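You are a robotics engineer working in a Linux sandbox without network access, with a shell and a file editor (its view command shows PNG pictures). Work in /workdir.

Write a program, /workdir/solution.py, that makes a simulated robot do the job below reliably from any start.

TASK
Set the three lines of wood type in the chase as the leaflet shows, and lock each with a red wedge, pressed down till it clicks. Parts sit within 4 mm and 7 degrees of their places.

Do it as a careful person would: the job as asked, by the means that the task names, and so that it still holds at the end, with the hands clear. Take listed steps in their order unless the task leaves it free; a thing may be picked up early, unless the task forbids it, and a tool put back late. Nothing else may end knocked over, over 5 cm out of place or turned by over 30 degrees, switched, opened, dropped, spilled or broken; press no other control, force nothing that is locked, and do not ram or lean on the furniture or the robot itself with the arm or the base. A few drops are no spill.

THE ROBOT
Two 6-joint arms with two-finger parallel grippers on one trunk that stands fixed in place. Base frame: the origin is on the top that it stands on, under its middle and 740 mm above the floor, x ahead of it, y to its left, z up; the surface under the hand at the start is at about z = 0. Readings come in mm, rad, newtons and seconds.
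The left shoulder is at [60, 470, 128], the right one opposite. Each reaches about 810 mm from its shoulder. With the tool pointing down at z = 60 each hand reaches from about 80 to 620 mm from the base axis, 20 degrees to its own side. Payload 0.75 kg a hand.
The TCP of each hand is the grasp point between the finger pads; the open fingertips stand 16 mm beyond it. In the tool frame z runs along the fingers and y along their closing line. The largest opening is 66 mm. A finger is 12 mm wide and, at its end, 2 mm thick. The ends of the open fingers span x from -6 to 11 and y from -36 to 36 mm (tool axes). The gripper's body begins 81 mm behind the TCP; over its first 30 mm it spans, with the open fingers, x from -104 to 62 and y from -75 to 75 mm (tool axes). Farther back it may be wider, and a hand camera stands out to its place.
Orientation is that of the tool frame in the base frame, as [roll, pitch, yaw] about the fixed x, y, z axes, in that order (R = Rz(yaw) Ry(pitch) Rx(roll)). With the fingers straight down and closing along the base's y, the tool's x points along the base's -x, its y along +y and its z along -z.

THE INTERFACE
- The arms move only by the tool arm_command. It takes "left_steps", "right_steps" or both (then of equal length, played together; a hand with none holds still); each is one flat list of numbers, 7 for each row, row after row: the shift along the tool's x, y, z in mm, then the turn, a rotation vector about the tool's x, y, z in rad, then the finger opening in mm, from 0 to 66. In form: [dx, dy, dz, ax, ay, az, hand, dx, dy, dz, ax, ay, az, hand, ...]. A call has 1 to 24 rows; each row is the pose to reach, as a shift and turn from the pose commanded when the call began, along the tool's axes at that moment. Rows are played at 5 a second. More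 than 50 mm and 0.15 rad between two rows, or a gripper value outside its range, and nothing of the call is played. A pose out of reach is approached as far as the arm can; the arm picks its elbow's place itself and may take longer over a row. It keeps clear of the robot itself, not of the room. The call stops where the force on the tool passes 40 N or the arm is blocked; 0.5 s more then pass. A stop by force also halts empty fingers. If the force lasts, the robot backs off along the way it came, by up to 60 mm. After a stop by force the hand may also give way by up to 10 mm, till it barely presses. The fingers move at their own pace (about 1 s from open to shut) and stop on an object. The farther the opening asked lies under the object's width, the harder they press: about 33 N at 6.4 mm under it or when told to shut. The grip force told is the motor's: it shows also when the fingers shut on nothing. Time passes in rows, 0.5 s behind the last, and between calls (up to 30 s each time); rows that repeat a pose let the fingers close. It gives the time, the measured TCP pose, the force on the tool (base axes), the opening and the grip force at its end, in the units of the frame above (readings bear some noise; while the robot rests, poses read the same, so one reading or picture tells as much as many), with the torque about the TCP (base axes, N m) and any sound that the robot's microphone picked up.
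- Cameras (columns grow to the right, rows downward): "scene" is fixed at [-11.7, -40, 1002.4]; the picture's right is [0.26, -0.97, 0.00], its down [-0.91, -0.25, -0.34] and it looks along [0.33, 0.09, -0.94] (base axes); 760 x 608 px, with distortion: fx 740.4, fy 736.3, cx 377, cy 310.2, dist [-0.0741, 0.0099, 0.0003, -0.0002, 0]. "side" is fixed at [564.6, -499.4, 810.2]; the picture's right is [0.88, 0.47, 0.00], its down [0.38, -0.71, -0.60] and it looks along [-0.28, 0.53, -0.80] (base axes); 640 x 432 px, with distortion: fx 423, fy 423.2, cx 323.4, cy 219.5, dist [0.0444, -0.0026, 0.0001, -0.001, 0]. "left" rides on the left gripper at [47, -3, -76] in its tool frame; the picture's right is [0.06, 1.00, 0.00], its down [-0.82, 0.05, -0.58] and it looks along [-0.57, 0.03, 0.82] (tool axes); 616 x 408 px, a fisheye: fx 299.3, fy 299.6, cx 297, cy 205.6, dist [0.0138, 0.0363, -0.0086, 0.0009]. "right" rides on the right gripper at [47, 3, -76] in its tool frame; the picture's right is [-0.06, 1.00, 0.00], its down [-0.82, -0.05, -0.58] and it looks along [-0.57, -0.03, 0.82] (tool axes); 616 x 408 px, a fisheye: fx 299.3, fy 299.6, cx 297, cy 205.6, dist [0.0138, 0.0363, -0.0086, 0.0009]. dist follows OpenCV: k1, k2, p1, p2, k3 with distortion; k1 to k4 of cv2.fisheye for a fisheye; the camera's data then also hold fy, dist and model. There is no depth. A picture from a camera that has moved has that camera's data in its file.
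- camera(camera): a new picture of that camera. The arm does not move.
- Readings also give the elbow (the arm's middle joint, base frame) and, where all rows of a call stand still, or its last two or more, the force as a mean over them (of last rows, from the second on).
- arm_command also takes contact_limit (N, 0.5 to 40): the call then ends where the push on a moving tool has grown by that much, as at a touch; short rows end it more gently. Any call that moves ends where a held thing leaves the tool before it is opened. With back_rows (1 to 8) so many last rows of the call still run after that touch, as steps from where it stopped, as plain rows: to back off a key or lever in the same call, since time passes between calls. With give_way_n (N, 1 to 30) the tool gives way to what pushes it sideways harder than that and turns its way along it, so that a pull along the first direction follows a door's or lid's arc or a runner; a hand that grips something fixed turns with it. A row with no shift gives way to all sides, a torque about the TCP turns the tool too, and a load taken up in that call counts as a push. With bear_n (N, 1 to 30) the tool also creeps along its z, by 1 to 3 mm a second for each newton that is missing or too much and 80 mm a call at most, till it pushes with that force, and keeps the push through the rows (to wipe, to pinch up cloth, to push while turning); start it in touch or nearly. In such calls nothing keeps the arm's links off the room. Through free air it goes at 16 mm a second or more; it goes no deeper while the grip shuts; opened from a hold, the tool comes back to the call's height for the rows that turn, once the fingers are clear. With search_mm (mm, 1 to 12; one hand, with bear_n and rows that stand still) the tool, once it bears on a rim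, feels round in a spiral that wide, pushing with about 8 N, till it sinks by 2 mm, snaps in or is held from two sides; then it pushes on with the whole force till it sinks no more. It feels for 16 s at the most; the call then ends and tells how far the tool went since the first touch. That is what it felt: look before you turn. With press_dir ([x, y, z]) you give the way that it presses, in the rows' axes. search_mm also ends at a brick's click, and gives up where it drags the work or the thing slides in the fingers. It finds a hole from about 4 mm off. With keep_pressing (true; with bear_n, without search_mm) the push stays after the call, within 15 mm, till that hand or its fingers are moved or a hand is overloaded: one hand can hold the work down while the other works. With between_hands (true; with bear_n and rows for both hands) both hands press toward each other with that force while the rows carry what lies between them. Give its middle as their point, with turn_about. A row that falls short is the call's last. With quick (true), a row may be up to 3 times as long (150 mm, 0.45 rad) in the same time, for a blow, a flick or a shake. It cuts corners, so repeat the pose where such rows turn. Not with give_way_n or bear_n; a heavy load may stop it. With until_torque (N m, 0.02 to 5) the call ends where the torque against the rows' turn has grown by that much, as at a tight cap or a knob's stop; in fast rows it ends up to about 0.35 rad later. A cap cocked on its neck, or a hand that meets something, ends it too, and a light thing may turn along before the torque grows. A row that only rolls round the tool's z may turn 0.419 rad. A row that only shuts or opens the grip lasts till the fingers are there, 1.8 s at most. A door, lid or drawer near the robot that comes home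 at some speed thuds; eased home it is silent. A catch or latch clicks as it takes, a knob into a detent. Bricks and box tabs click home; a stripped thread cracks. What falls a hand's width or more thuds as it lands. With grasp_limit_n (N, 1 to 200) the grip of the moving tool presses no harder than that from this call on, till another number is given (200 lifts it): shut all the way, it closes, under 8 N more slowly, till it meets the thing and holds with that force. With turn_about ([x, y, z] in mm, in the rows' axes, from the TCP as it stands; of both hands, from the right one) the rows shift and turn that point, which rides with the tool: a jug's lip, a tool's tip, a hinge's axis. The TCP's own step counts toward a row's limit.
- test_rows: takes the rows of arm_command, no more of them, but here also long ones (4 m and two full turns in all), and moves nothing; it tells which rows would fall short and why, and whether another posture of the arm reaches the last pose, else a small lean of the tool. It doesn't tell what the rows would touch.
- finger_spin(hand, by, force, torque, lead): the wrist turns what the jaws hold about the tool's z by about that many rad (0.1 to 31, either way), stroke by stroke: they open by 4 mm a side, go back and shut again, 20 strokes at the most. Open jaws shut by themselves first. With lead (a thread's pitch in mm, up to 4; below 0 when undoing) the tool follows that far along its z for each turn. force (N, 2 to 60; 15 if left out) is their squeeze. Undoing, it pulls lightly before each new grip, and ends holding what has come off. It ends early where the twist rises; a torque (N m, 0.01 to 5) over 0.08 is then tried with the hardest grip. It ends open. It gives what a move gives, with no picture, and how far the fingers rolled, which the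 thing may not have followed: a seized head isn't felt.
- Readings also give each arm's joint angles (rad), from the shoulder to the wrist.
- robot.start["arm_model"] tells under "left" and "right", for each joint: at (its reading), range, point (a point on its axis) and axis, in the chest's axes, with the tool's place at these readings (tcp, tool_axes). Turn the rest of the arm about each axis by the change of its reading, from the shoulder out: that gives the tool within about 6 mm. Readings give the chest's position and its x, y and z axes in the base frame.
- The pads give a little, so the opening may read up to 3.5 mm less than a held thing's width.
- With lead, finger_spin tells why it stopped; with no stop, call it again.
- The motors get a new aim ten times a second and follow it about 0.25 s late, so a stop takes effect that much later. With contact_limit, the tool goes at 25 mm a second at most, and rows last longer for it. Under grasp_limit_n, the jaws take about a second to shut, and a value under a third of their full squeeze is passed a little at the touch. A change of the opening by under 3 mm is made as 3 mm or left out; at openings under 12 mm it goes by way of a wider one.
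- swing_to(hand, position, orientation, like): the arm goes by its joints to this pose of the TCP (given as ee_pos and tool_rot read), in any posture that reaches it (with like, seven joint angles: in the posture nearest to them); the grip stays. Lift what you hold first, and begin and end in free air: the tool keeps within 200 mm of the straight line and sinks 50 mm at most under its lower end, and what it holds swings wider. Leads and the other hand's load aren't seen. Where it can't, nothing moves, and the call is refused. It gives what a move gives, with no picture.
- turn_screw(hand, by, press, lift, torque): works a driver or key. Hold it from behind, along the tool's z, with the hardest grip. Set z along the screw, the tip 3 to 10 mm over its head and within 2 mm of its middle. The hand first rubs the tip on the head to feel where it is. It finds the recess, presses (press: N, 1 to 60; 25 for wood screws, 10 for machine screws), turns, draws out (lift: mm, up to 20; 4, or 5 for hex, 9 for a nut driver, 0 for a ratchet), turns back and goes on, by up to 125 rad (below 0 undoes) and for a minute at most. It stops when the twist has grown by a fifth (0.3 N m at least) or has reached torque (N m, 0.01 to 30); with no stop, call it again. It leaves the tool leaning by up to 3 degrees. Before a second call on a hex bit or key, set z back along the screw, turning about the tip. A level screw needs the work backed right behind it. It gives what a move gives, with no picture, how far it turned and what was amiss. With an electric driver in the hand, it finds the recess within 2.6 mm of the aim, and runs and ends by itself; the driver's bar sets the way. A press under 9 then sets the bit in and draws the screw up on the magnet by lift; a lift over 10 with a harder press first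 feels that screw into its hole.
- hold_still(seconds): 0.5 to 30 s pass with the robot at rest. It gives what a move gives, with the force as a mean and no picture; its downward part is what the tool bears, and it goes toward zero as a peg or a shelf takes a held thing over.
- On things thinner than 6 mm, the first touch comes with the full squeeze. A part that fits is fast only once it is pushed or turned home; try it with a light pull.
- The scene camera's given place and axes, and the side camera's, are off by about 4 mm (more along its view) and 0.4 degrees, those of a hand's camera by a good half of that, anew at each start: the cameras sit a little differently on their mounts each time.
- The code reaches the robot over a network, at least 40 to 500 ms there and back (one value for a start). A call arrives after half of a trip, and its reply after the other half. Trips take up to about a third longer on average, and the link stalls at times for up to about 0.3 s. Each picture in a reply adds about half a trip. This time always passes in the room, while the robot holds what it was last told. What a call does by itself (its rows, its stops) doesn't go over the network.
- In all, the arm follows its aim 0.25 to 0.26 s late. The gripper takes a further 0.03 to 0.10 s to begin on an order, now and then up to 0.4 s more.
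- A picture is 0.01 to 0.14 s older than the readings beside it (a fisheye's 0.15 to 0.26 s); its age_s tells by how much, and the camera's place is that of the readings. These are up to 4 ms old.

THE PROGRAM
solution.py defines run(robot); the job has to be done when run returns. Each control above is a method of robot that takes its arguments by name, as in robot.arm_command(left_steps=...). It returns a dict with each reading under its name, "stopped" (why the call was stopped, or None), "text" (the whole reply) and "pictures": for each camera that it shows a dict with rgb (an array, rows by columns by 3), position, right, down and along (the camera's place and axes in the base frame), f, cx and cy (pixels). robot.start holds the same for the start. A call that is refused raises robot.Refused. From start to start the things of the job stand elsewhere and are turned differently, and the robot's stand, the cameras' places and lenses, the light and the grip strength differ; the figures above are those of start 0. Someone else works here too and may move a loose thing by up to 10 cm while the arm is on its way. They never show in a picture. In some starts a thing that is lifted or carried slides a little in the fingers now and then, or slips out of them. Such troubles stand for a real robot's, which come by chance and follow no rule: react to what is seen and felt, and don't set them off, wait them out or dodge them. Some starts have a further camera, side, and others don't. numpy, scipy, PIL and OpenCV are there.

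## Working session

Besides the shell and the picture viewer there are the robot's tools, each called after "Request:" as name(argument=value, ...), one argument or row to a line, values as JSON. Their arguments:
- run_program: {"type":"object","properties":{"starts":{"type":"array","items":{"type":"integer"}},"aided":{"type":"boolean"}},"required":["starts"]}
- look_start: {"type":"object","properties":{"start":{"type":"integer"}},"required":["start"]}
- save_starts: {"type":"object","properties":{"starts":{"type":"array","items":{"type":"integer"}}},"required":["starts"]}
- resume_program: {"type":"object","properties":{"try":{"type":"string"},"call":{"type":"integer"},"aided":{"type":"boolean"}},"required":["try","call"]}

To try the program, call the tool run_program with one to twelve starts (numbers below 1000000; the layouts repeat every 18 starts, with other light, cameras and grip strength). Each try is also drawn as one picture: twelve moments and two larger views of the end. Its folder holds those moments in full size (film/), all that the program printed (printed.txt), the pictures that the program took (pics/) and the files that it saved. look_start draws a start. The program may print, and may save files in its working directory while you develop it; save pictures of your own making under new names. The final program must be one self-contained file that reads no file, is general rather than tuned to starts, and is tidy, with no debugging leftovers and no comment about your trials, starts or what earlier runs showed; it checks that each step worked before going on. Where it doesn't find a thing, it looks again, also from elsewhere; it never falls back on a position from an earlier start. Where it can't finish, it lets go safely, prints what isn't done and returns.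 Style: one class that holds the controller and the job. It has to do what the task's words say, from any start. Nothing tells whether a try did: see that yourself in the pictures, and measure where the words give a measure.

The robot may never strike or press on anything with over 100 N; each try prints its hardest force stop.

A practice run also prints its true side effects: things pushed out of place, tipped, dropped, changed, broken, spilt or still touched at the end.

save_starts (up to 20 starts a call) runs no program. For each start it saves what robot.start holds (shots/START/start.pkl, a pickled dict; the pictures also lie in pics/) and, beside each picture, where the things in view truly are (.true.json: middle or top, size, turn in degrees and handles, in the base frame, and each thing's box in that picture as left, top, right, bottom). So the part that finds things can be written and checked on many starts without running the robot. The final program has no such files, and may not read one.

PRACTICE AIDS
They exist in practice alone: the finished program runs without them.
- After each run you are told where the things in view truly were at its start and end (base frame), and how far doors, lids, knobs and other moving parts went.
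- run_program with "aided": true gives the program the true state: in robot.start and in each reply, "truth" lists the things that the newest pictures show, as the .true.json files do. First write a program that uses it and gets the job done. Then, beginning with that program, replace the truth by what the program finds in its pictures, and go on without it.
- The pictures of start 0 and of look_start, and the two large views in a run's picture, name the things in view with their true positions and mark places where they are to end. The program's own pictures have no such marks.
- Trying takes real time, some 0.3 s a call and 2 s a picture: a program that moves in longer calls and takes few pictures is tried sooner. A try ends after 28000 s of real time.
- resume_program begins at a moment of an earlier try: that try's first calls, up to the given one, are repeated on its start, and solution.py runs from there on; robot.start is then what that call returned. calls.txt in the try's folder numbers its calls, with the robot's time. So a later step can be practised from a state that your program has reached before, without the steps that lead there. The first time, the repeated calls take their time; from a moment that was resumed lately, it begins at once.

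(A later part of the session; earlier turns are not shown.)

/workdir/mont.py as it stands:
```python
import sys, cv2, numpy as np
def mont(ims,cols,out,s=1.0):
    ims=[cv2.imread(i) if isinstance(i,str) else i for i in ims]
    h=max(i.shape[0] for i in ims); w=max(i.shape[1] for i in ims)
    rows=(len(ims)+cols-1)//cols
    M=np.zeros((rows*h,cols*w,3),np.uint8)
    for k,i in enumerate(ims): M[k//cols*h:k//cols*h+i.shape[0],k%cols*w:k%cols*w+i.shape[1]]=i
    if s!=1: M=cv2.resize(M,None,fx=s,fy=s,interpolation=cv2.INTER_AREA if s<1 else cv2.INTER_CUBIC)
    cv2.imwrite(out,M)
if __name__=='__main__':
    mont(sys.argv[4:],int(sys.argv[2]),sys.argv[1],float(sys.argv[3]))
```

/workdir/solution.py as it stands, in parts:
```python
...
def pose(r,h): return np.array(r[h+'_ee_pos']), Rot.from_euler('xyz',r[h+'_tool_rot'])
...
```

View /workdir/tmp/a.png

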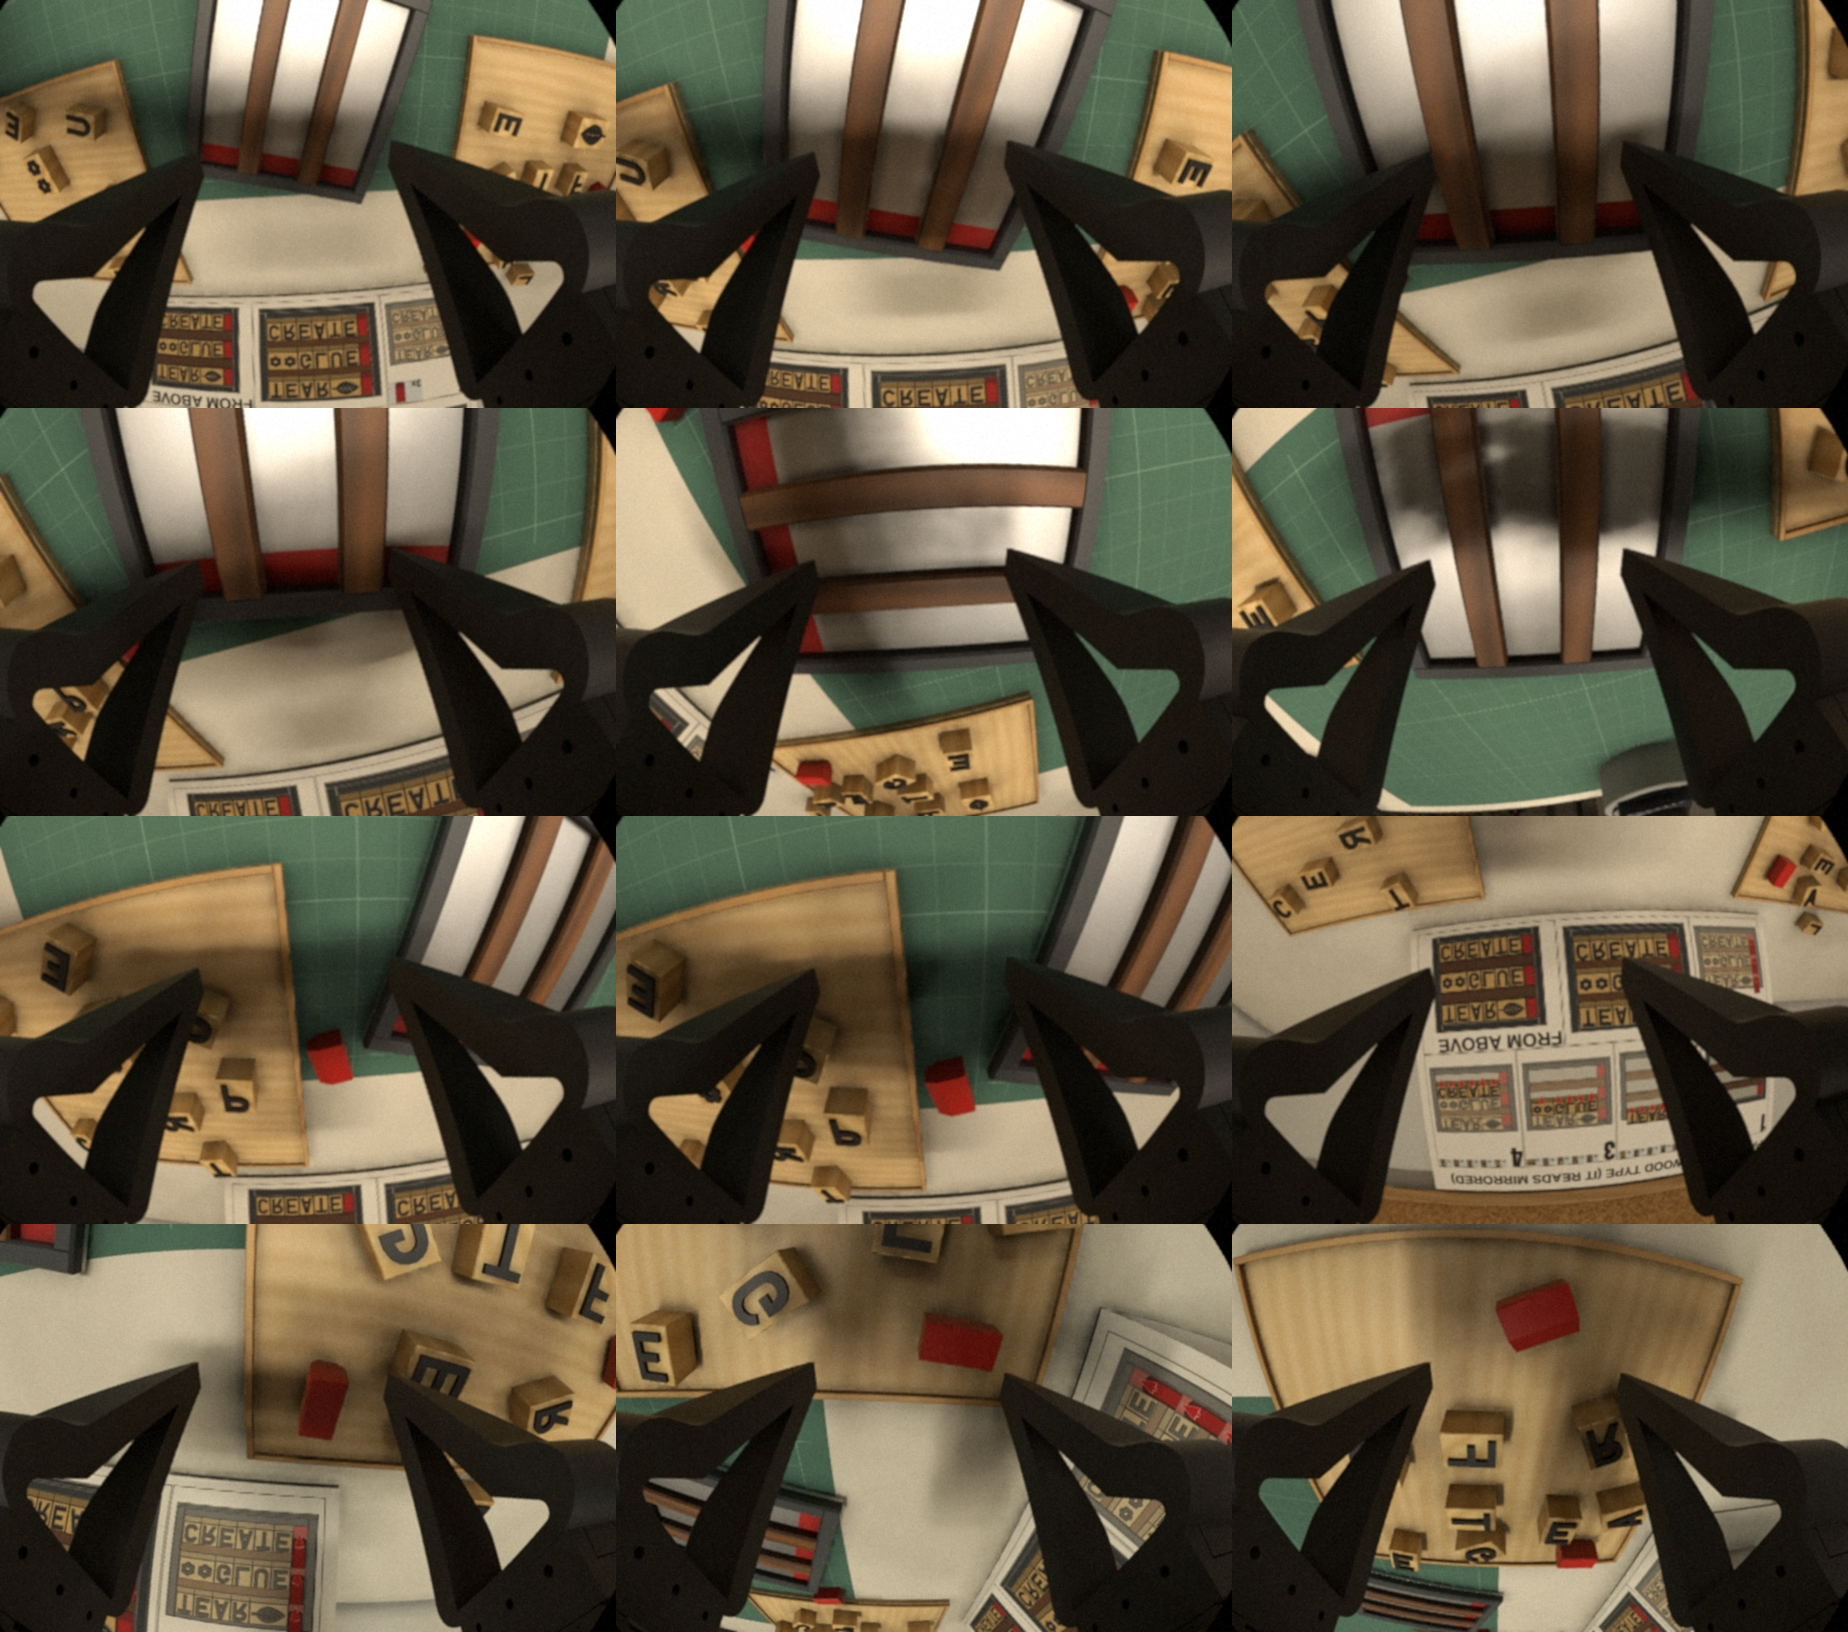

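```bash
cd /workdir; python3 -c "
import cv2, numpy as np
from mont import mont
P='runs/003_start0/pics/'
def c(f,x,y,w,h,s,g=0.6):
    im=cv2.imread(P+f)[y:y+h,x:x+w]
    im=(255*(im/255.)**g).astype(np.uint8)
    return cv2.resize(im,None,fx=s,fy=s,interpolation=cv2.INTER_CUBIC)
mont([c('027_right.png',70,0,240,180,3.5),c('042_right.png',376,0,240,180,3.5),c('023_right.png',270,50,240,180,3.5),c('063_left.png',280,50,120,90,7),c('066_left.png',240,40,120,90,7),c('042_right.png',270,220,120,90,7)],2,'tmp/a.png')
"
```

```text
(no output)
```

View /workdir/tmp/a.png

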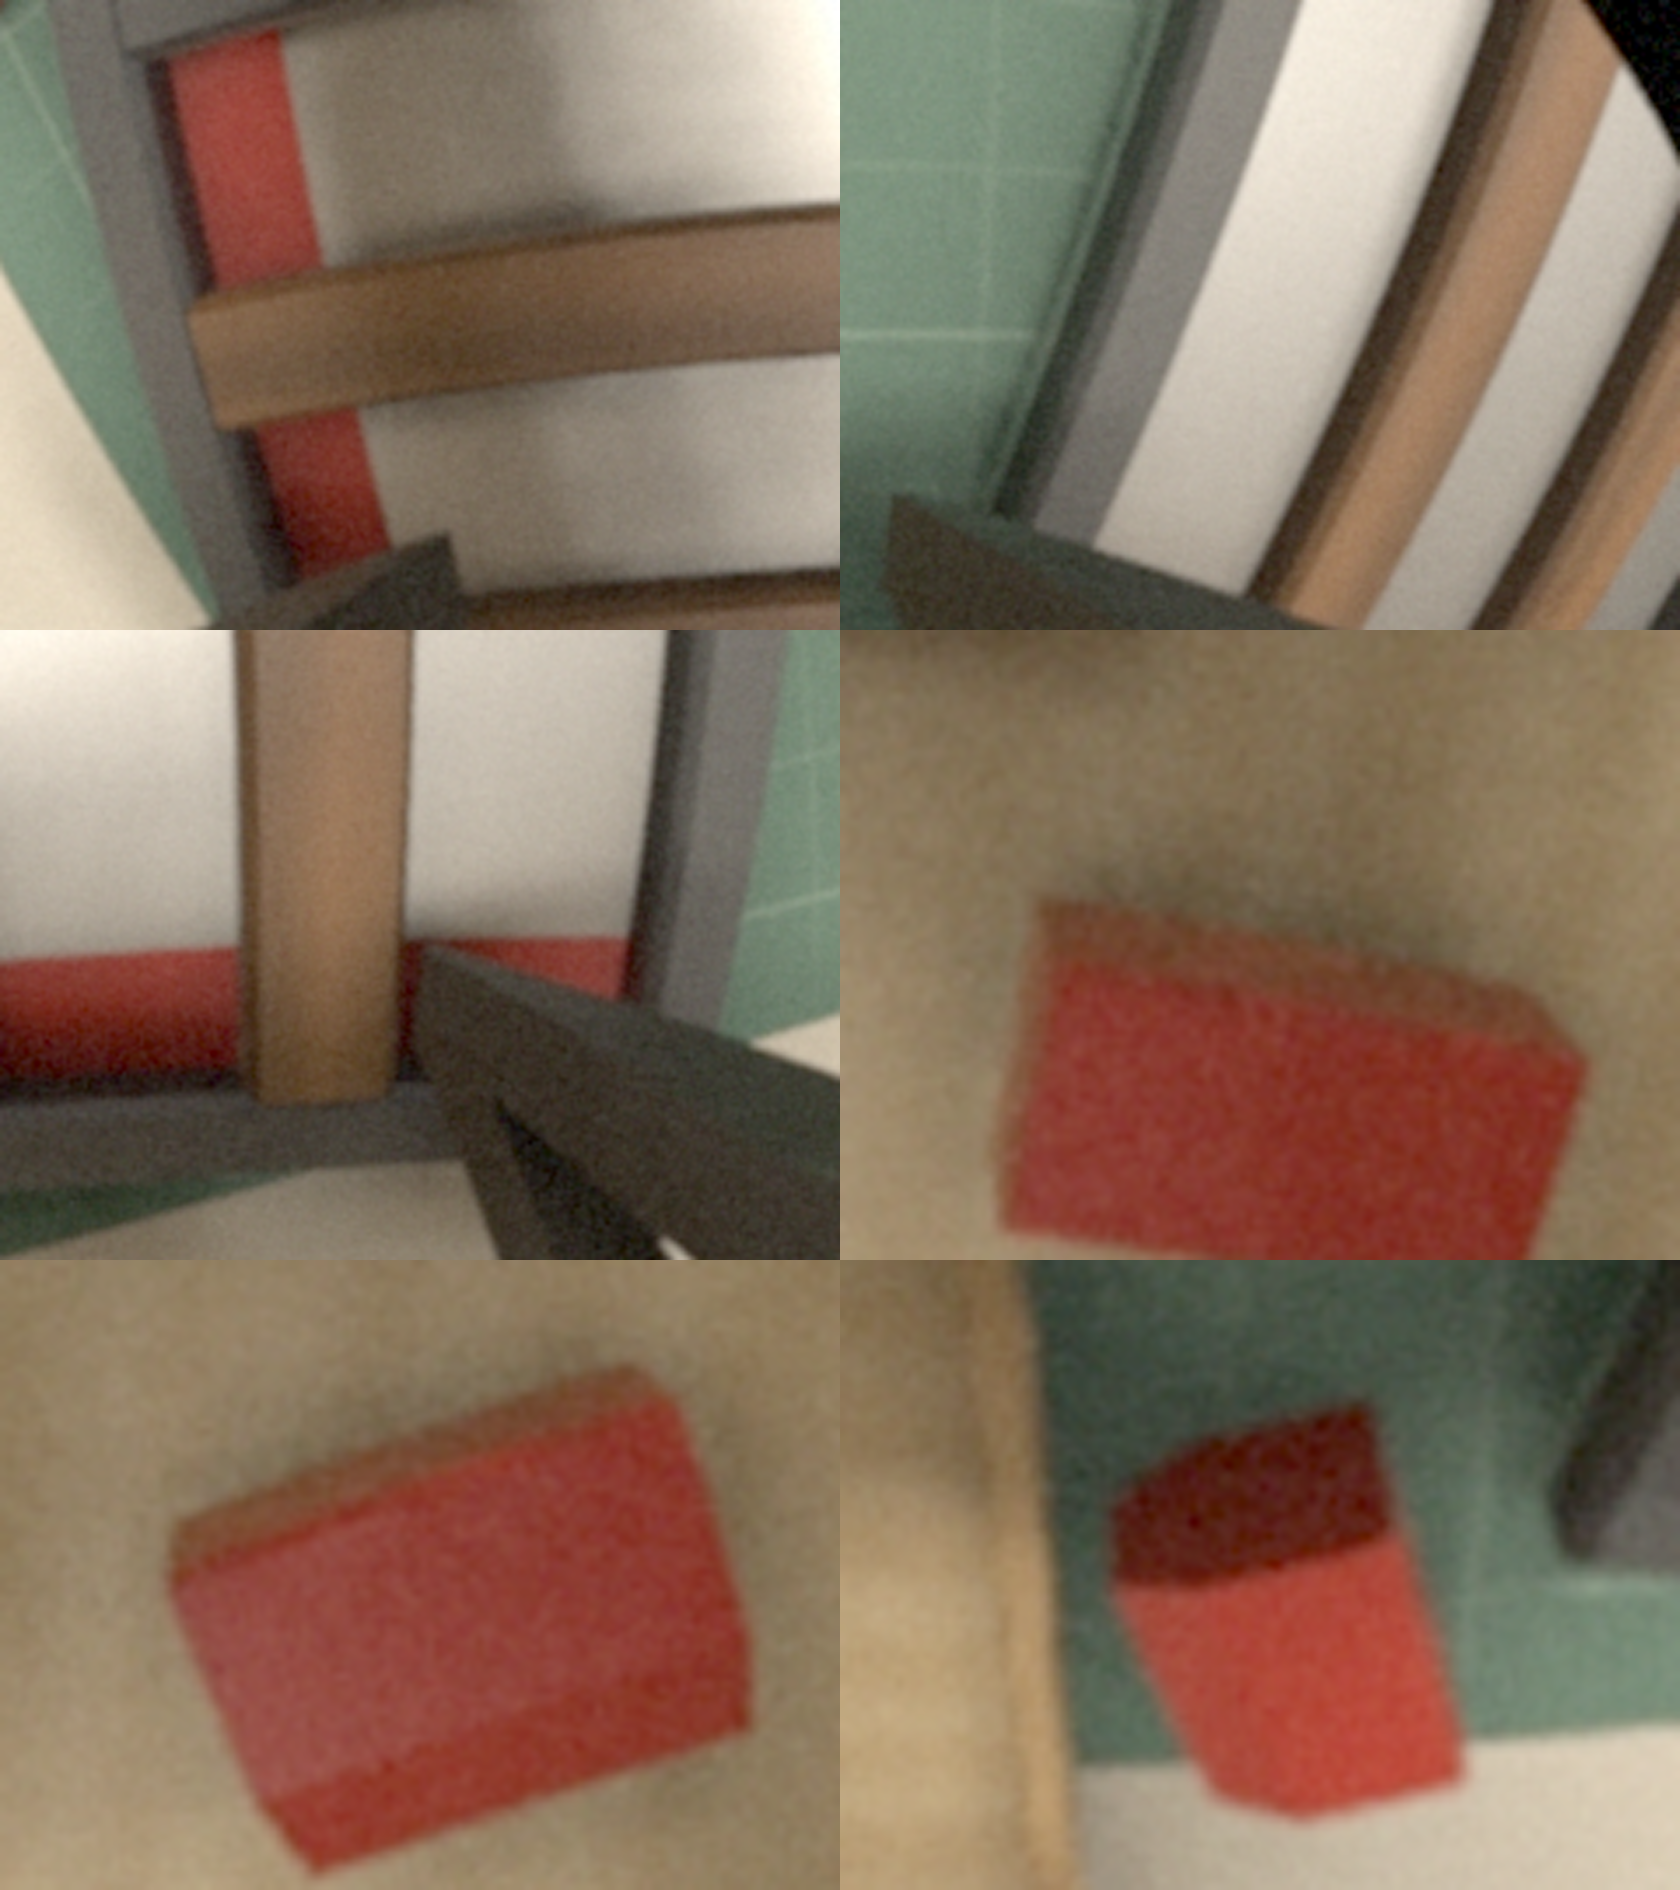

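```bash
cd /workdir; python3 -c "
import pickle,json,glob,collections
L=pickle.load(open('runs/003_start0/log.pkl','rb'))
for i,(n,k,r) in enumerate(L):
    t=r.get('truth')
    if t:
        u=[x for x in t if 'letter u' in x['name']]
        print(i,n,k.get('camera',''),len(t),u[0]['centre'] if u else None, [x['name'] for x in t if 'wedge' in x['name'] or 'quoin' in x['name']], r.get('right_ee_pos'))
names=collections.Counter()
for f in glob.glob('shots/*/pics/*.true.json'):
    for x in json.load(open(f))['things']: names[(x['name'],x['tilt'],tuple(x['size']),tuple(x['foot_top_z']))]+=1
for k in sorted(names): print(k,names[k])
print(L[10][2]['truth'][:2])
" | cut -c1-220 | awk 'NR>24'
```

```text
24 arm_command  16 [277.0, -140.0, 18.0] [] [274.2, 37.0, 63.2]
25 camera right 16 [277.0, -140.0, 18.0] [] None
26 arm_command  16 [277.0, -140.0, 18.0] [] [276.7, 38.3, 63.4]
27 arm_command  16 [277.0, -140.0, 18.0] [] [276.4, 37.3, 63.7]
28 camera right 16 [277.0, -140.0, 18.0] [] None
29 arm_command  16 [295.0, -148.0, 18.0] [] [268.5, -95.4, 65.3]
30 arm_command  16 [305.0, -153.0, 18.0] [] [270.6, -95.4, 69.9]
31 camera right 16 [305.0, -153.0, 18.0] [] None
32 arm_command  16 [305.0, -153.0, 18.0] [] [272.4, -92.7, 59.7]
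33 arm_command  16 [305.0, -153.0, 18.0] [] [270.5, -95.5, 44.8]
34 camera right 16 [305.0, -153.0, 18.0] [] None
35 arm_command  16 [305.0, -153.0, 18.0] [] [326.4, -100.6, 164.2]
36 arm_command  16 [305.0, -153.0, 18.0] [] [330.5, -99.6, 177.3]
37 camera right 16 [305.0, -153.0, 18.0] [] None
38 arm_command  16 [305.0, -153.0, 18.0] [] [379.5, -63.2, 214.5]
39 arm_command  16 [305.0, -153.0, 18.0] [] [381.6, -58.2, 204.7]
40 camera right 16 [305.0, -153.0, 18.0] [] None
41 arm_command  16 [305.0, -153.0, 18.0] [] [331.5, -294.2, 223.1]
42 arm_command  16 [305.0, -153.0, 18.0] [] [329.2, -302.3, 229.0]
43 arm_command  16 [305.0, -153.0, 18.0] [] [329.0, -302.7, 229.1]
44 arm_command  16 [305.0, -153.0, 18.0] [] [328.9, -302.8, 229.2]
45 camera left 16 [305.0, -153.0, 18.0] [] None
46 arm_command  16 [305.0, -153.0, 18.0] [] [328.6, -303.1, 229.2]
47 arm_command  16 [305.0, -153.0, 18.0] [] [328.6, -303.2, 229.3]
48 camera left 16 [305.0, -153.0, 18.0] [] None
49 arm_command  16 [305.0, -153.0, 18.0] [] [328.3, -303.5, 229.5]
50 arm_command  16 [305.0, -153.0, 18.0] [] [328.3, -303.5, 229.6]
51 camera left 16 [305.0, -153.0, 18.0] [] None
52 arm_command  16 [305.0, -153.0, 18.0] [] [328.5, -303.7, 229.9]
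53 arm_command  16 [305.0, -153.0, 18.0] [] [328.4, -303.7, 230.0]
54 camera left 16 [305.0, -153.0, 18.0] [] None
55 arm_command  16 [305.0, -153.0, 18.0] [] [328.3, -303.9, 230.3]
56 arm_command  16 [305.0, -153.0, 18.0] [] [328.2, -303.9, 230.4]
57 camera left 16 [305.0, -153.0, 18.0] [] None
58 arm_command  16 [305.0, -153.0, 18.0] [] [328.1, -303.9, 230.5]
59 arm_command  16 [305.0, -153.0, 18.0] [] [328.0, -303.9, 230.6]
60 camera left 16 [305.0, -153.0, 18.0] [] None
('flower ornament', 0, (44.0, 30.0, 23.0), (6.0, 29.0)) 72
('leaf ornament', 0, (44.0, 30.0, 23.0), (6.0, 29.0)) 72
('letter a block', 0, (22.0, 30.0, 23.0), (0.0, 23.0)) 4
('letter a block', 0, (22.0, 30.0, 23.0), (6.0, 29.0)) 140
('letter c block', 0, (22.0, 30.0, 23.0), (6.0, 29.0)) 72
('letter e block', 0, (22.0, 30.0, 23.0), (0.0, 23.0)) 12
('letter e block', 0, (22.0, 30.0, 23.0), (6.0, 29.0)) 204
('letter g block', 0, (22.0, 30.0, 23.0), (0.0, 23.0)) 4
('letter g block', 0, (22.0, 30.0, 23.0), (6.0, 29.0)) 68
('letter l block', 0, (22.0, 30.0, 23.0), (0.0, 23.0)) 4
('letter l block', 0, (22.0, 30.0, 23.0), (6.0, 29.0)) 68
('letter r block', 0, (22.0, 30.0, 23.0), (0.0, 23.0)) 4
('letter r block', 0, (22.0, 30.0, 23.0), (6.0, 29.0)) 140
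('letter t block', 0, (22.0, 30.0, 23.0), (0.0, 23.0)) 4
('letter t block', 0, (22.0, 30.0, 23.0), (6.0, 29.0)) 140
('letter u block', 0, (22.0, 30.0, 23.0), (6.0, 29.0)) 72
('type chase', 0, (174.0, 154.0, 14.0), (0.0, 14.0)) 72
[{'name': 'type chase', 'centre': [276.0, 36.0, 7.0], 'size': [174.0, 154.0, 14.0], 'yaw': 164.0, 'tilt': 0, 'foot_top_z': [0.0, 14.0]}, {'name': 'letter t block', 'centre': [456.0, -178.0, 18.0], 'size': [22.0, 30.0, 23
```

View /workdir/runs/003_start0/film.png

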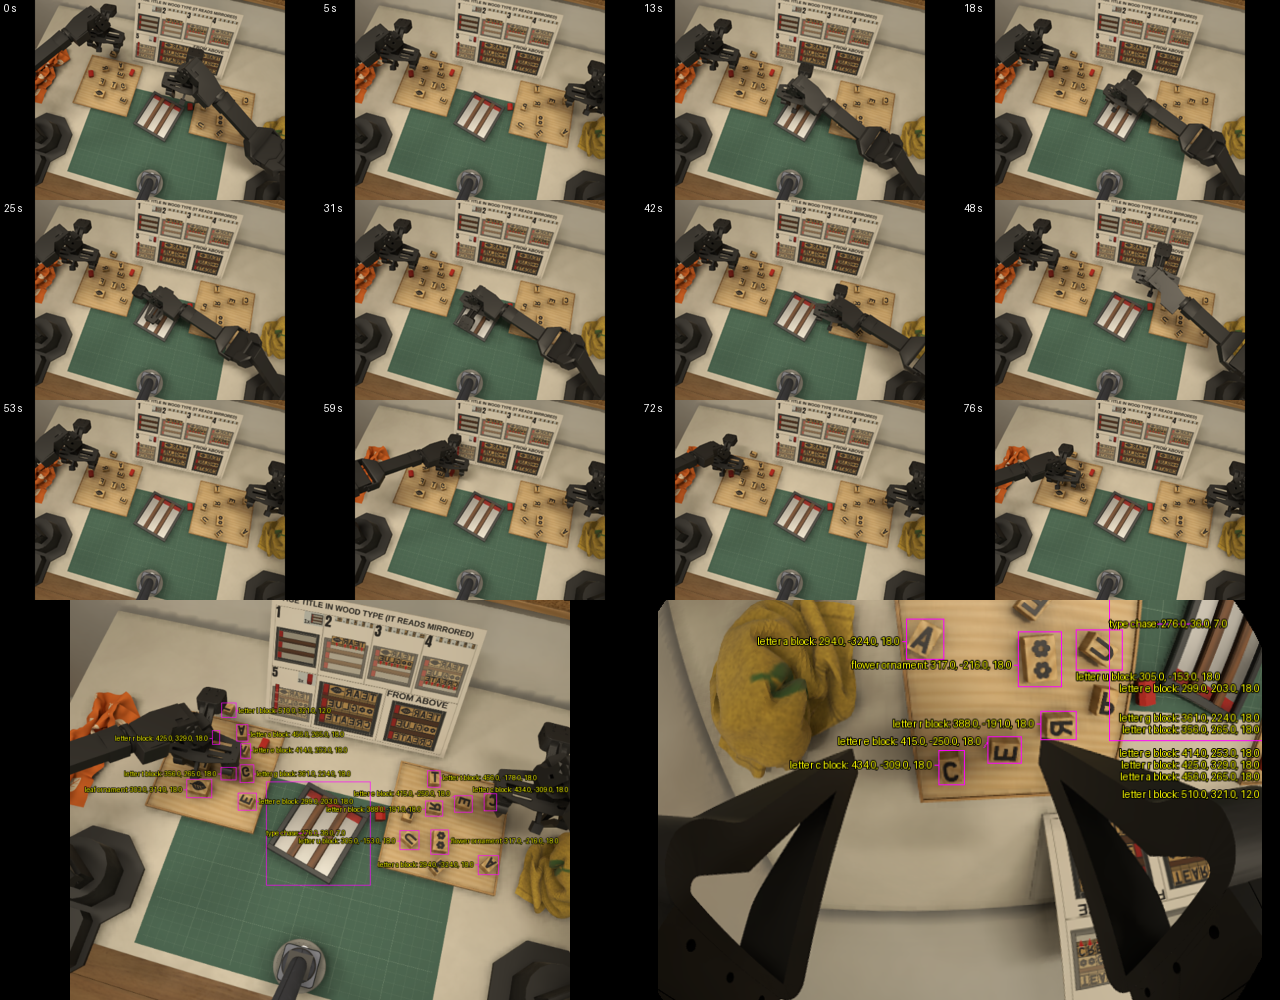

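```bash
cd /workdir; cat > kin.py <<'EOF'
import numpy as np
from scipy.spatial.transform import Rotation as Rot
J=[0,1,3,4,5,6]
def T(R=None,p=(0,0,0)):
    M=np.eye(4)
    if R is not None: M[:3,:3]=R
    M[:3,3]=p; return M
def rv(v): return Rot.from_rotvec(v).as_matrix()
def rlog(R): return Rot.from_matrix(R).as_rotvec()
def rpose(r,h): return T(Rot.from_euler('xyz',r[h+'_tool_rot']).as_matrix(),r[h+'_ee_pos'])
def rq(r,h): return np.array(r[h+'_joint angles'])[J]
class Kin:
    def __init__(s,start,h):
        m=start['arm_model'][h]; c=np.array(start['chest position'])
        s.at=np.array(m['at'])[J]; s.pt=np.array(m['point'])[J]+c; s.ax=np.array(m['axis'])[J]
        s.ax/=np.linalg.norm(s.ax,axis=1)[:,None]
        s.rng=np.array(m['range'])[J]
        s.M=T(Rot.from_matrix(np.array(m['tool_axes']).T).as_matrix(),np.array(m['tcp'])+c)
    def fk(s,q,jac=False):
        A=np.eye(4); ax=[];pt=[]
        for i in range(6):
            ax.append(A[:3,:3]@s.ax[i]); pt.append(A[:3,:3]@s.pt[i]+A[:3,3])
            R=rv(s.ax[i]*(q[i]-s.at[i])); A=A@T(R,s.pt[i]-R@s.pt[i])
        A=A@s.M
        if not jac: return A
        ax=np.array(ax); pt=np.array(pt)
        return A,np.vstack([np.cross(ax,A[:3,3]-pt).T,ax.T])
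    def ik(s,G,q):
        q=np.array(q,float)
        for i in range(30):
            A,Jc=s.fk(q,True)
            e=np.r_[G[:3,3]-A[:3,3],rlog(G[:3,:3]@A[:3,:3].T)]
            d=np.linalg.solve(Jc,e); d*=min(1,0.5/max(np.abs(d).max(),1e-9)); q+=d
            if np.abs(d).max()<1e-7: break
        return q
EOF
python3 -c "
import pickle
from kin import *
np.set_printoptions(precision=1,suppress=True,linewidth=200)
S=pickle.load(open('shots/0/start.pkl','rb')); L=pickle.load(open('runs/003_start0/log.pkl','rb'))
for h in ['right','left']:
    K=Kin(S,h); C=rpose(S,h); qp=rq(S,h)
    print(np.array(S['arm_model'][h]['tool_axes']).round(3).tolist(), rpose(S,h).round(3).tolist())
    for n,k,r in L:
        if n=='arm_command' and h+'_steps' in k:
            row=np.array(k[h+'_steps']).reshape(-1,7)[-1]
            C=C@T(rv(row[3:6]),row[:3])
            q=rq(r,h); P=rpose(r,h); A,Jc=K.fk(q,True)
            qr=K.ik(P,q); qc=K.ik(C,q)
            w=np.r_[r[h+'_ft_force'],np.array(r[h+'_ft_torque'])*1000]
            print(h[0],'fk',A[:3,3]-P[:3,3],'dq',(q-qp)*1000,'c-q',(qc-qr)*1000,'tau',(Jc.T@w/1000), 'q',q[1:3].round(1))
            qp=q
"
```

```text
[[-1.0, -0.001, 0.007], [-0.002, 1.0, -0.013], [-0.007, -0.013, -1.0]] [[-1.0, -0.002, -0.007, 286.6], [-0.002, 1.0, -0.015, -46.8], [0.007, -0.015, -1.0, 261.6], [0.0, 0.0, 0.0, 1.0]]
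r fk [-0.5  0.1 -0.6] dq [-524. -646. 1020.    9. -380. -520.] c-q [  7.4 -11.9   2.   -8.9   2.4   4. ] tau [ 0.2 -0.3 -2.4  0.1 -1.2  0.1] q [-0.1  1.7]
r fk [-0.1  0.2 -0.3] dq [ -3. -12.   5.   1.  -2.  -5.] c-q [ 17.5 -10.4  -2.9 -18.4   7.1  13.7] tau [ 0.1 -0.4 -2.1  0.1 -1.1 -0. ] q [-0.1  1.7]
r fk [-0.3 -0.2 -0. ] dq [  626.   900. -1082.   -29.   182.   619.] c-q [  0.6  14.5 -14.9   0.1   5.4   0.1] tau [ 0.   2.3  3.6  0.1  2.8 -0. ] q [0.8 0.6]
r fk [-0.6  0.1  0.7] dq [ -5.  26. -42.  14.  12.  -2.] c-q [-4.6  8.7 -3.6  6.8  2.1 -2.3] tau [-0.2  1.8  3.4 -0.1  3.   0. ] q [0.8 0.6]
r fk [-0.2  0.3  0.7] dq [  -5.    2.  272.    7. -248.   -5.] c-q [ -4.2 -21.3  11.4   5.5  -7.9  -1.7] tau [-0.7 -0.8 -2.8 -0.3 -2.4  0. ] q [0.8 0.9]
r fk [-0.1  0.4 -0.2] dq [ -2. -10.   9.   3.  -9.   0.] c-q [ -3.  -38.   14.    1.4  -7.   -0.4] tau [ 0.4 -0.  -1.9  0.2 -1.9  0. ] q [0.8 0.9]
r fk [ 0.1  0.1 -0. ] dq [-40.   7.   2.  -2. -54. 236.] c-q [-1.2  9.5 -1.  -1.2 -6.1  7.3] tau [-0.4  1.1  3.  -0.1  2.5 -0. ] q [0.8 0.9]
r fk [0.2 0.2 0.8] dq [  0.  38.  -4.  -3. -10.  12.] c-q [  0.   17.5 -12.5  -0.    4.3   1.1] tau [ 0.2  0.9  2.7  0.1  2.2 -0. ] q [0.8 0.9]
r fk [ 0.  -0.  -0.5] dq [-54.  11.  -9.   0.   8. -63.] c-q [-4.7 11.6 -4.8 -0.2  0.9 -4. ] tau [0.2 1.2 2.5 0.1 1.9 0. ] q [0.8 0.9]
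r fk [ 0.2  0.3 -0.1] dq [-6.  0. -1.  0.  0. -5.] c-q [-3.8  6.3  1.4  0.1 -1.6 -1.4] tau [0.1 0.7 2.  0.  1.5 0. ] q [0.8 0.9]
r fk [-0.4  0.3  0.6] dq [   96.   -27.    59.    -3.    -1. -1464.] c-q [  2.  -29.5   3.1   4.1   1.8  -6.2] tau [-0.1 -0.3 -2.  -0.  -1.8 -0. ] q [0.8 0.9]
r fk [-0.2 -0.1 -0.2] dq [  4. -38.   7.   5.   0.  -9.] c-q [  3.3 -26.2  -2.    2.3   5.2  -2.4] tau [ 0.  -1.5 -3.3 -0.  -2.4 -0. ] q [0.8 0.9]
r fk [-0.6  0.1 -0.1] dq [    5.    -2.    -5.    -5.    10. -1555.] c-q [  0.5 -22.7   1.3   4.7  -4.9 -14.3] tau [ 0.3  0.6 -0.2  0.2 -0.5  0. ] q [0.8 0.9]
r fk [-0.3 -0.3 -0.4] dq [  0.   0.   0.   3.  -5. -18.] c-q [ -2.4 -18.3   4.    2.3  -8.6  -7.6] tau [0.4 0.8 0.6 0.1 0.2 0. ] q [0.8 0.9]
r fk [ 0.2 -0.   0.5] dq [  -3.   -2.    0.   -2.  -12. 1564.] c-q [ -3.3 -12.7   4.9   3.8   0.1   7.2] tau [-0.   0.6  0.7  0.   0.3  0. ] q [0.8 0.9]
r fk [-0.  -0.3  0.2] dq [ 0.  0.  0.  0.  7. 19.] c-q [-3.8 -8.1  8.9  4.5  0.7  1.7] tau [ 0.2 -0.9 -1.7  0.  -1.2 -0. ] q [0.8 0.9]
r fk [ 0.1 -0.5 -0.7] dq [-109. -418.  719.    9. -271. 1173.] c-q [ -3.6 -21.4   9.8  -1.4  -5.2   4.7] tau [ 0.1 -0.1 -2.5  0.1 -1.6 -0. ] q [0.4 1.6]
r fk [0.4 0.1 0.2] dq [ -1. -16.   5.  -7. -12.   7.] c-q [ -2.  -21.6   9.7  -1.3  -5.2   2.7] tau [-0.1 -0.3 -2.3  0.  -1.4  0. ] q [0.3 1.7]
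r fk [-0.1 -0.3  0.3] dq [  0.   3.  33.   0. -68.   0.] c-q [-0.  11.1 12.3 -0.8 -6.3 -0.8] tau [-0.2 -0.9 -1.1 -0.1 -0.3 -0. ] q [0.3 1.7]
r fk [0.5 0.3 0.9] dq [ 0. 30.  5.  0. -7.  0.] c-q [ 1.6 13.9  7.2 -0.8  0.  -4.8] tau [ 0.1 -0.8 -0.9  0.  -0.2 -0. ] q [0.4 1.7]
r fk [-0.  0.  0.] dq [-112.   -7. -403.    0.  445. -120.] c-q [ -3.3  -0.5 -24.1  -1.7  16.3  -6.2] tau [-0.1  1.4  1.8 -0.   0.6  0. ] q [0.4 1.3]
r fk [-0.3  0.4 -0.2] dq [ -5.   0. -43.   0.  30.  -6.] c-q [ -3.  -14.  -12.5  -1.2   2.6  -2.3] tau [0.  1.6 1.3 0.  0.1 0. ] q [0.4 1.2]
r fk [-0.  -0.1  0.4] dq [ 103.   17.  -89. -375. -178.  147.] c-q [ 2.1 11.  -4.8 -9.6 -8.6  3.1] tau [-0.6  0.8  2.7  0.3  2.1  0. ] q [0.4 1.2]
r fk [ 0.2 -0.1  0.2] dq [  3.  23.  -2.  -7. -16.   5.] c-q [  3.4  13.5   4.6 -11.2  -4.3   4.3] tau [-0.5 -0.8 -0.4 -0.2  0.2 -0. ] q [0.4 1.2]
r fk [-0.1 -0.5 -0.5] dq [-468. -518.  569.  373.  185. -509.] c-q [-6.9 -9.1 -0.3 -6.  10.1 -6.4] tau [ 0.3 -0.1 -2.3  0.1 -1.6  0. ] q [-0.1  1.7]
r fk [-0.1  0.4 -0.3] dq [-22. -21.   2.  11.  17. -26.] c-q [-2.1 -4.8 -8.5 -6.2 10.6  2. ] tau [ 0.1  0.3 -1.3  0.  -1.2  0. ] q [-0.1  1.7]
[[-1.0, -0.001, 0.012], [-0.0, 1.0, 0.007], [-0.012, 0.007, -1.0]] [[-1.0, -0.001, -0.012, 421.6], [-0.001, 1.0, 0.008, 279.5], [0.012, 0.008, -1.0, 213.5], [0.0, 0.0, 0.0, 1.0]]
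l fk [ 0.1  0.3 -0.1] dq [  -2. -344.  365.   -2.  -34.    0.] c-q [ -5.9 -15.8   8.8   2.7   4.4  -7.5] tau [ 0.2 -0.2 -2.   0.1 -1.2 -0. ] q [-0.2  1.8]
l fk [-0.6  0.2  0.2] dq [ -5. -17.   8.   0.   6.  -5.] c-q [ -5.5 -15.7   9.5   5.1   4.7  -8.7] tau [ 0.2 -0.1 -2.2  0.1 -1.6  0. ] q [-0.2  1.8]
l fk [-0.3  0.  -0.5] dq [ 166.  513. -282.    2. -231.  159.] c-q [ -0.2  14.2 -20.8   5.    6.7  -2.9] tau [-0.5  0.5  2.6 -0.2  1.8 -0. ] q [0.3 1.5]
l fk [-0.4 -0.1 -0.3] dq [  0.  21. -30.   2.   4.   0.] c-q [ -0.8  12.  -17.    5.1  11.3   0.1] tau [-0.3  1.   2.9 -0.2  1.6 -0. ] q [0.4 1.5]
l fk [ 0.1  0.2 -0.3] dq [   0.   63.   92.    0. -157.    9.] c-q [-1.1  9.3  6.3  3.8 -2.  -4.2] tau [ 0.2 -1.4 -1.1  0.1 -0.   0. ] q [0.4 1.5]
l fk [0.1 0.1 0. ] dq [  0.   0.  23.   0. -16.  -7.] c-q [-2.8  7.9  4.4  4.3  1.1 -2.6] tau [ 0.4 -1.1 -1.3  0.1 -0.3  0. ] q [0.4 1.6]
l fk [0.5 0.4 0. ] dq [   -2.     1.     5.    -2.     3. -1561.] c-q [ -2.4   5.7  -3.1   2.9   0.8 -11.8] tau [0.3 0.6 1.7 0.2 0.8 0. ] q [0.4 1.6]
l fk [-0.1  1.  -0.2] dq [  0.   0.  -1.  -2.   2. -14.] c-q [-2.   3.1 -7.9  3.1 -0.  -6.7] tau [0.2 0.9 2.4 0.1 1.2 0. ] q [0.4 1.6]
l fk [0.  0.1 0.2] dq [-340. -309.  476.    7. -166. -345.] c-q [ -1.8 -20.9   7.8   0.5  -3.5   1.3] tau [-0.  -0.5 -2.6 -0.1 -1.4 -0. ] q [0.1 2. ]
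l fk [0.4 0.1 0.3] dq [ -4. -31.  17.  -3.  -5.  10.] c-q [  2.1 -16.1   4.5  -1.    1.3   0.8] tau [-0.4 -0.1 -2.2 -0.2 -1.3 -0. ] q [0.1 2.1]
l fk [-0.1 -0.3 -0.1] dq [   4.   -3.    2.    0.    4. 1560.] c-q [ 3.1 -7.9  0.4 -1.1  2.4 10.5] tau [-0.4  0.6  0.1 -0.3 -0.4 -0. ] q [0.1 2.1]
l fk [-0.2 -0.1  0.1] dq [ 2.  0.  0.  1.  0. 16.] c-q [ 2.1 -0.3 -3.8 -3.3  4.8  4.1] tau [-0.2  0.7  1.3 -0.   0.4  0. ] q [0.1 2.1]
l fk [-0.2  0.1  0.2] dq [309. -60. -40.  -6. 124. 306.] c-q [  2.  -12.8 -17.7   0.8  12.9   3.5] tau [-0.   1.3  1.2 -0.1 -0.1 -0. ] q [0. 2.]
l fk [-0.   0.2 -0.1] dq [  3. -10. -17.   0.  12.   1.] c-q [ -1.3 -14.9 -15.3   3.9  10.4   2.6] tau [-0.2  1.2  1.2 -0.1 -0.   0. ] q [0. 2.]
```

```bash
cd /workdir
cat > devlib.py <<'EOF'
import numpy as np, pickle, time
LOG=[]
class Dev:
    def __init__(s,robot):
        s.robot=robot; s.r=robot.start; s.C={h:rpose(s.r,h) for h in('left','right')}
        s.K={h:Kin(s.r,h) for h in s.C}; LOG.append(('start',{},robot.start,None)); s.w={'left':66,'right':66}
    def call(s,name,**k):
        r=getattr(s.robot,name)(**k)
        if 'left_ee_pos' in r: s.r=r
        LOG.append((name,k,r,{h:s.C[h].copy() for h in s.C} if name!='camera' else s.r))
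        return r
    def cmd(s,h,G,w=None,step=30,hold=0,**kw):
        if w is not None: s.w[h]=w
        C=s.C[h]; D=np.linalg.inv(C)@G; d=D[:3,3]; a=rlog(D[:3,:3])
        n=int(max(1,np.ceil(np.linalg.norm(d)/step),np.ceil(np.linalg.norm(a)/0.14)))
        if n+hold>24:
            s.cmd(h,C@T(rv(a/2),d/2),w,step); return s.cmd(h,G,w,step,hold,**kw)
        rows=[]
        for k in list(range(1,n+1))+[n]*hold: rows+=list(d*k/n)+list(a*k/n)+[s.w[h]]
        s.C[h]=G.copy()
        return s.call('arm_command',**{h+'_steps':[float(x) for x in rows]},**kw)
    def pic(s,c): return s.call('camera',camera=c)
    def save(s): pickle.dump(LOG,open('log.pkl','wb'))
def down(p,yaw=0,tilt=0): return T((Rot.from_euler('z',yaw,degrees=True)*Rot.from_euler('y',180-tilt,degrees=True)).as_matrix(),p)
EOF
cat kin.py devlib.py > solution.py; cat >> solution.py <<'EOF'
def run(robot):
    d=Dev(robot)
    d.cmd('left',down([250,400,250])); d.cmd('right',down([250,-400,250])); d.pic('scene'); d.pic('side')
    h='right'
    for p0 in ([300,-20,100],[330,-250,100]):
        d.cmd(h,down(p0))
        for i in range(3): d.cmd(h,d.C[h])
        for ax in range(3):
            for sg,n in((-1,8),(1,16),(-1,8)):
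                for i in range(n):
                    G=d.C[h].copy(); G[ax,3]+=sg*(3 if ax==2 else 2); d.cmd(h,G)
    rng=np.random.default_rng(int(robot.start['left_ee_pos'][0]*10))
    tr=robot.start['truth']; ch=[t for t in tr if 'chase' in t['name']][0]
    for h,sg in(('right',-1),('left',1)):
        bl=[t for t in tr if 'chase' not in t['name'] and t['centre'][1]*sg>0]
        for t in bl:
            yaw=(t['yaw']+90)%180-90
            d.cmd(h,down(np.r_[t['centre'][:2],110],yaw)); d.cmd(h,down(np.r_[t['centre'][:2],85],yaw),hold=1); d.pic(h)
        for k in range(8):
            yaw=(ch['yaw']+90)%180-90+rng.normal()*3
            p=np.r_[ch['centre'][:2]+rng.uniform(-50,50,2),rng.uniform(65,110)]
            d.cmd(h,down(p+[0,0,25],yaw)); d.cmd(h,down(p,yaw),hold=1); d.pic(h)
        for yaw in(-60,0,60):
            d.cmd(h,down([360,sg*250,190],yaw),hold=1); d.pic(h)
        d.cmd(h,down([250,sg*400,250]))
    d.save()
EOF
```

```text
(no output)
```

Request:
run_program(
  starts=[1,2],
  aided=true,
)

```text
start 1: the program ran to its end; ended at 281 s after 311 calls; force stops 0; side effects: none; picture: runs/004_start1/film.png
truly, at the start (base frame, mm): type chase middle [389.0, 10.0, 7.0], turned 2.0 degrees; letter t block middle [296.0, -136.0, 18.0], turned -19.0 degrees; letter e block middle [451.0, 382.0, 18.0], turned -25.0 degrees; letter a block middle [432.0, -181.0, 18.0], turned 175.0 degrees; letter r block middle [360.0, 386.0, 18.0], turned -81.0 degrees; leaf ornament middle [298.0, 378.0, 18.0], turned -92.0 degrees; flower ornament middle [380.0, -292.0, 18.0], turned -55.0 degrees; letter g block middle [431.0, 275.0, 18.0], turned -6.0 degrees; letter l block middle [278.0, 269.0, 18.0], turned -89.0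 degrees; letter u block middle [433.0, -139.0, 18.0], turned -94.0 degrees; letter e block middle [435.0, -255.0, 18.0], turned -84.0 degrees; letter c block middle [439.0, -318.0, 18.0], turned -70.0 degrees; letter r block middle [285.0, -305.0, 18.0], turned 19.0 degrees; letter e block middle [236.0, 149.0, 12.0], turned -96.0 degrees; letter a block middle [267.0, 219.0, 18.0], turned 108.0 degrees; letter t block middle [389.0, 254.0, 18.0], turned -155.0 degrees
truly, at the end (base frame, mm): type chase middle [389.0, 10.0, 7.0], turned 2.0 degrees; letter t block middle [296.0, -136.0, 18.0], turned -19.0 degrees; letter e block middle [451.0, 382.0, 18.0], turned -25.0 degrees; letter a block middle [432.0, -181.0, 18.0], turned 175.0 degrees; letter r block middle [360.0, 386.0, 18.0], turned -81.0 degrees; leaf ornament middle [298.0, 378.0, 18.0], turned -92.0 degrees; flower ornament middle [380.0, -292.0, 18.0], turned -55.0 degrees; letter g block middle [431.0, 275.0, 18.0], turned -6.0 degrees; letter l block middle [278.0, 269.0, 18.0], turned -89.0 degrees; letter u block middle [433.0, -139.0, 18.0], turned -94.0 degrees; letter e block middle [435.0, -255.0, 18.0], turned -84.0 degrees; letter c block middle [439.0, -318.0, 18.0], turned -70.0 degrees; letter r block middle [285.0, -305.0, 18.0], turned 19.0 degrees; letter e block middle [236.0, 149.0, 12.0], turned -96.0 degrees; letter a block middle [267.0, 219.0, 18.0], turned 108.0 degrees; letter t block middle [389.0, 254.0, 18.0], turned -155.0 degrees

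start 2: the program ran to its end; ended at 327 s after 311 calls; force stops 0; side effects: none; picture: runs/004_start2/film.png
truly, at the start (base frame, mm): type chase middle [311.0, 33.0, 7.0], turned 94.0 degrees; letter t block middle [421.0, -188.0, 18.0], turned -94.0 degrees; letter e block middle [422.0, 380.0, 18.0], turned -172.0 degrees; letter a block middle [319.0, -307.0, 18.0], turned -87.0 degrees; letter r block middle [368.0, 370.0, 18.0], turned -138.0 degrees; leaf ornament middle [288.0, 380.0, 18.0], turned -5.0 degrees; flower ornament middle [368.0, -222.0, 18.0], turned 66.0 degrees; letter g block middle [369.0, 202.0, 18.0], turned -162.0 degrees; letter l block middle [281.0, 265.0, 18.0], turned -90.0 degrees; letter u block middle [416.0, -129.0, 18.0], turned -90.0 degrees; letter e block middle [378.0, -287.0, 18.0], turned -53.0 degrees; letter c block middle [427.0, -298.0, 18.0], turned -81.0 degrees; letter r block middle [271.0, -136.0, 18.0], turned -83.0 degrees; letter e block middle [226.0, 159.0, 12.0], turned -116.0 degrees; letter a block middle [458.0, 260.0, 18.0], turned -47.0 degrees; letter t block middle [369.0, 271.0, 18.0], turned -88.0 degrees
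truly, at the end (base frame, mm): type chase middle [311.0, 33.0, 7.0], turned 94.0 degrees; letter t block middle [421.0, -188.0, 18.0], turned -94.0 degrees; letter e block middle [422.0, 380.0, 18.0], turned -172.0 degrees; letter a block middle [319.0, -307.0, 18.0], turned -87.0 degrees; letter r block middle [368.0, 370.0, 18.0], turned -138.0 degrees; leaf ornament middle [288.0, 380.0, 18.0], turned -5.0 degrees; flower ornament middle [368.0, -222.0, 18.0], turned 66.0 degrees; letter g block middle [369.0, 202.0, 18.0], turned -162.0 degrees; letter l block middle [281.0, 265.0, 18.0], turned -90.0 degrees; letter u block middle [416.0, -129.0, 18.0], turned -90.0 degrees; letter e block middle [378.0, -287.0, 18.0], turned -53.0 degrees; letter c block middle [427.0, -298.0, 18.0], turned -81.0 degrees; letter r block middle [271.0, -136.0, 18.0], turned -83.0 degrees; letter e block middle [226.0, 159.0, 12.0], turned -116.0 degrees; letter a block middle [458.0, 260.0, 18.0], turned -47.0 degrees; letter t block middle [369.0, 271.0, 18.0], turned -88.0 degrees
```

```bash
cd /workdir; cat > plot.py <<'EOF'
import numpy as np, cv2
COL=[(255,0,0),(0,160,0),(0,0,255),(200,0,200),(0,150,200),(150,150,0),(0,0,0),(120,120,120)]
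def plot(series,title='',w=520,h=300,dots=False):
    im=np.full((h,w,3),255,np.uint8)
    X=np.concatenate([np.asarray(s[0],float) for s in series]); Y=np.concatenate([np.asarray(s[1],float) for s in series])
    x0,x1,y0,y1=X.min(),X.max()+1e-9,Y.min(),Y.max()+1e-9
    f=lambda x,y:(int(45+(x-x0)/(x1-x0)*(w-55)),int(h-20-(y-y0)/(y1-y0)*(h-40)))
    for y in np.linspace(y0,y1,5):
        cv2.line(im,f(x0,y),f(x1,y),(230,230,230)); cv2.putText(im,'%.3g'%y,(0,f(x0,y)[1]),0,.4,(0,0,0))
    for x in np.linspace(x0,x1,5): cv2.putText(im,'%.3g'%x,(f(x,y0)[0]-15,h-4),0,.4,(0,0,0))
    if y0<0<y1: cv2.line(im,f(x0,0),f(x1,0),(150,150,150))
    for k,(x,y) in enumerate(series):
        p=[f(a,b) for a,b in zip(x,y)]
        for q in p: cv2.circle(im,q,2,COL[k%8],-1)
        if not dots: cv2.polylines(im,[np.array(p)],False,COL[k%8])
    cv2.putText(im,title,(50,13),0,.5,(0,0,0)); return im
EOF
python3 -c "
import pickle
from kin import *
from plot import plot
from mont import mont
L=pickle.load(open('runs/004_start1/log.pkl','rb')); S=L[0][2]; h='right'; K=Kin(S,h)
Q=[];QC=[];P=[];C=[]
for n,k,r,c in L[5:5+200]:
    q=K.ik(rpose(r,h),rq(r,h)); Q.append(q); QC.append(K.ik(c[h],q)); P.append(rpose(r,h)[:3,3]); C.append(c[h][:3,3])
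Q,QC,P,C=map(np.array,(Q,QC,P,C)); ims=[]
for s in (slice(0,100),slice(100,200)):
    t=np.arange(100)
    ims.append(plot([(t,(C[s]-C[s][0])[:,i]) for i in range(3)]+[(t,(P[s]-C[s][0])[:,i]) for i in range(3)],'xyz cmd / actual'))
    for j in range(5):
        ims.append(plot([(t,1000*(QC[s,j]-QC[s,j][0])),(t,1000*(Q[s,j]-QC[s,j][0])),(t,1000*(QC[s,j]-Q[s,j]))],'joint %d cmd, act, diff'%j))
mont(ims,3,'tmp/a.png')
"
```

```text
(no output)
```

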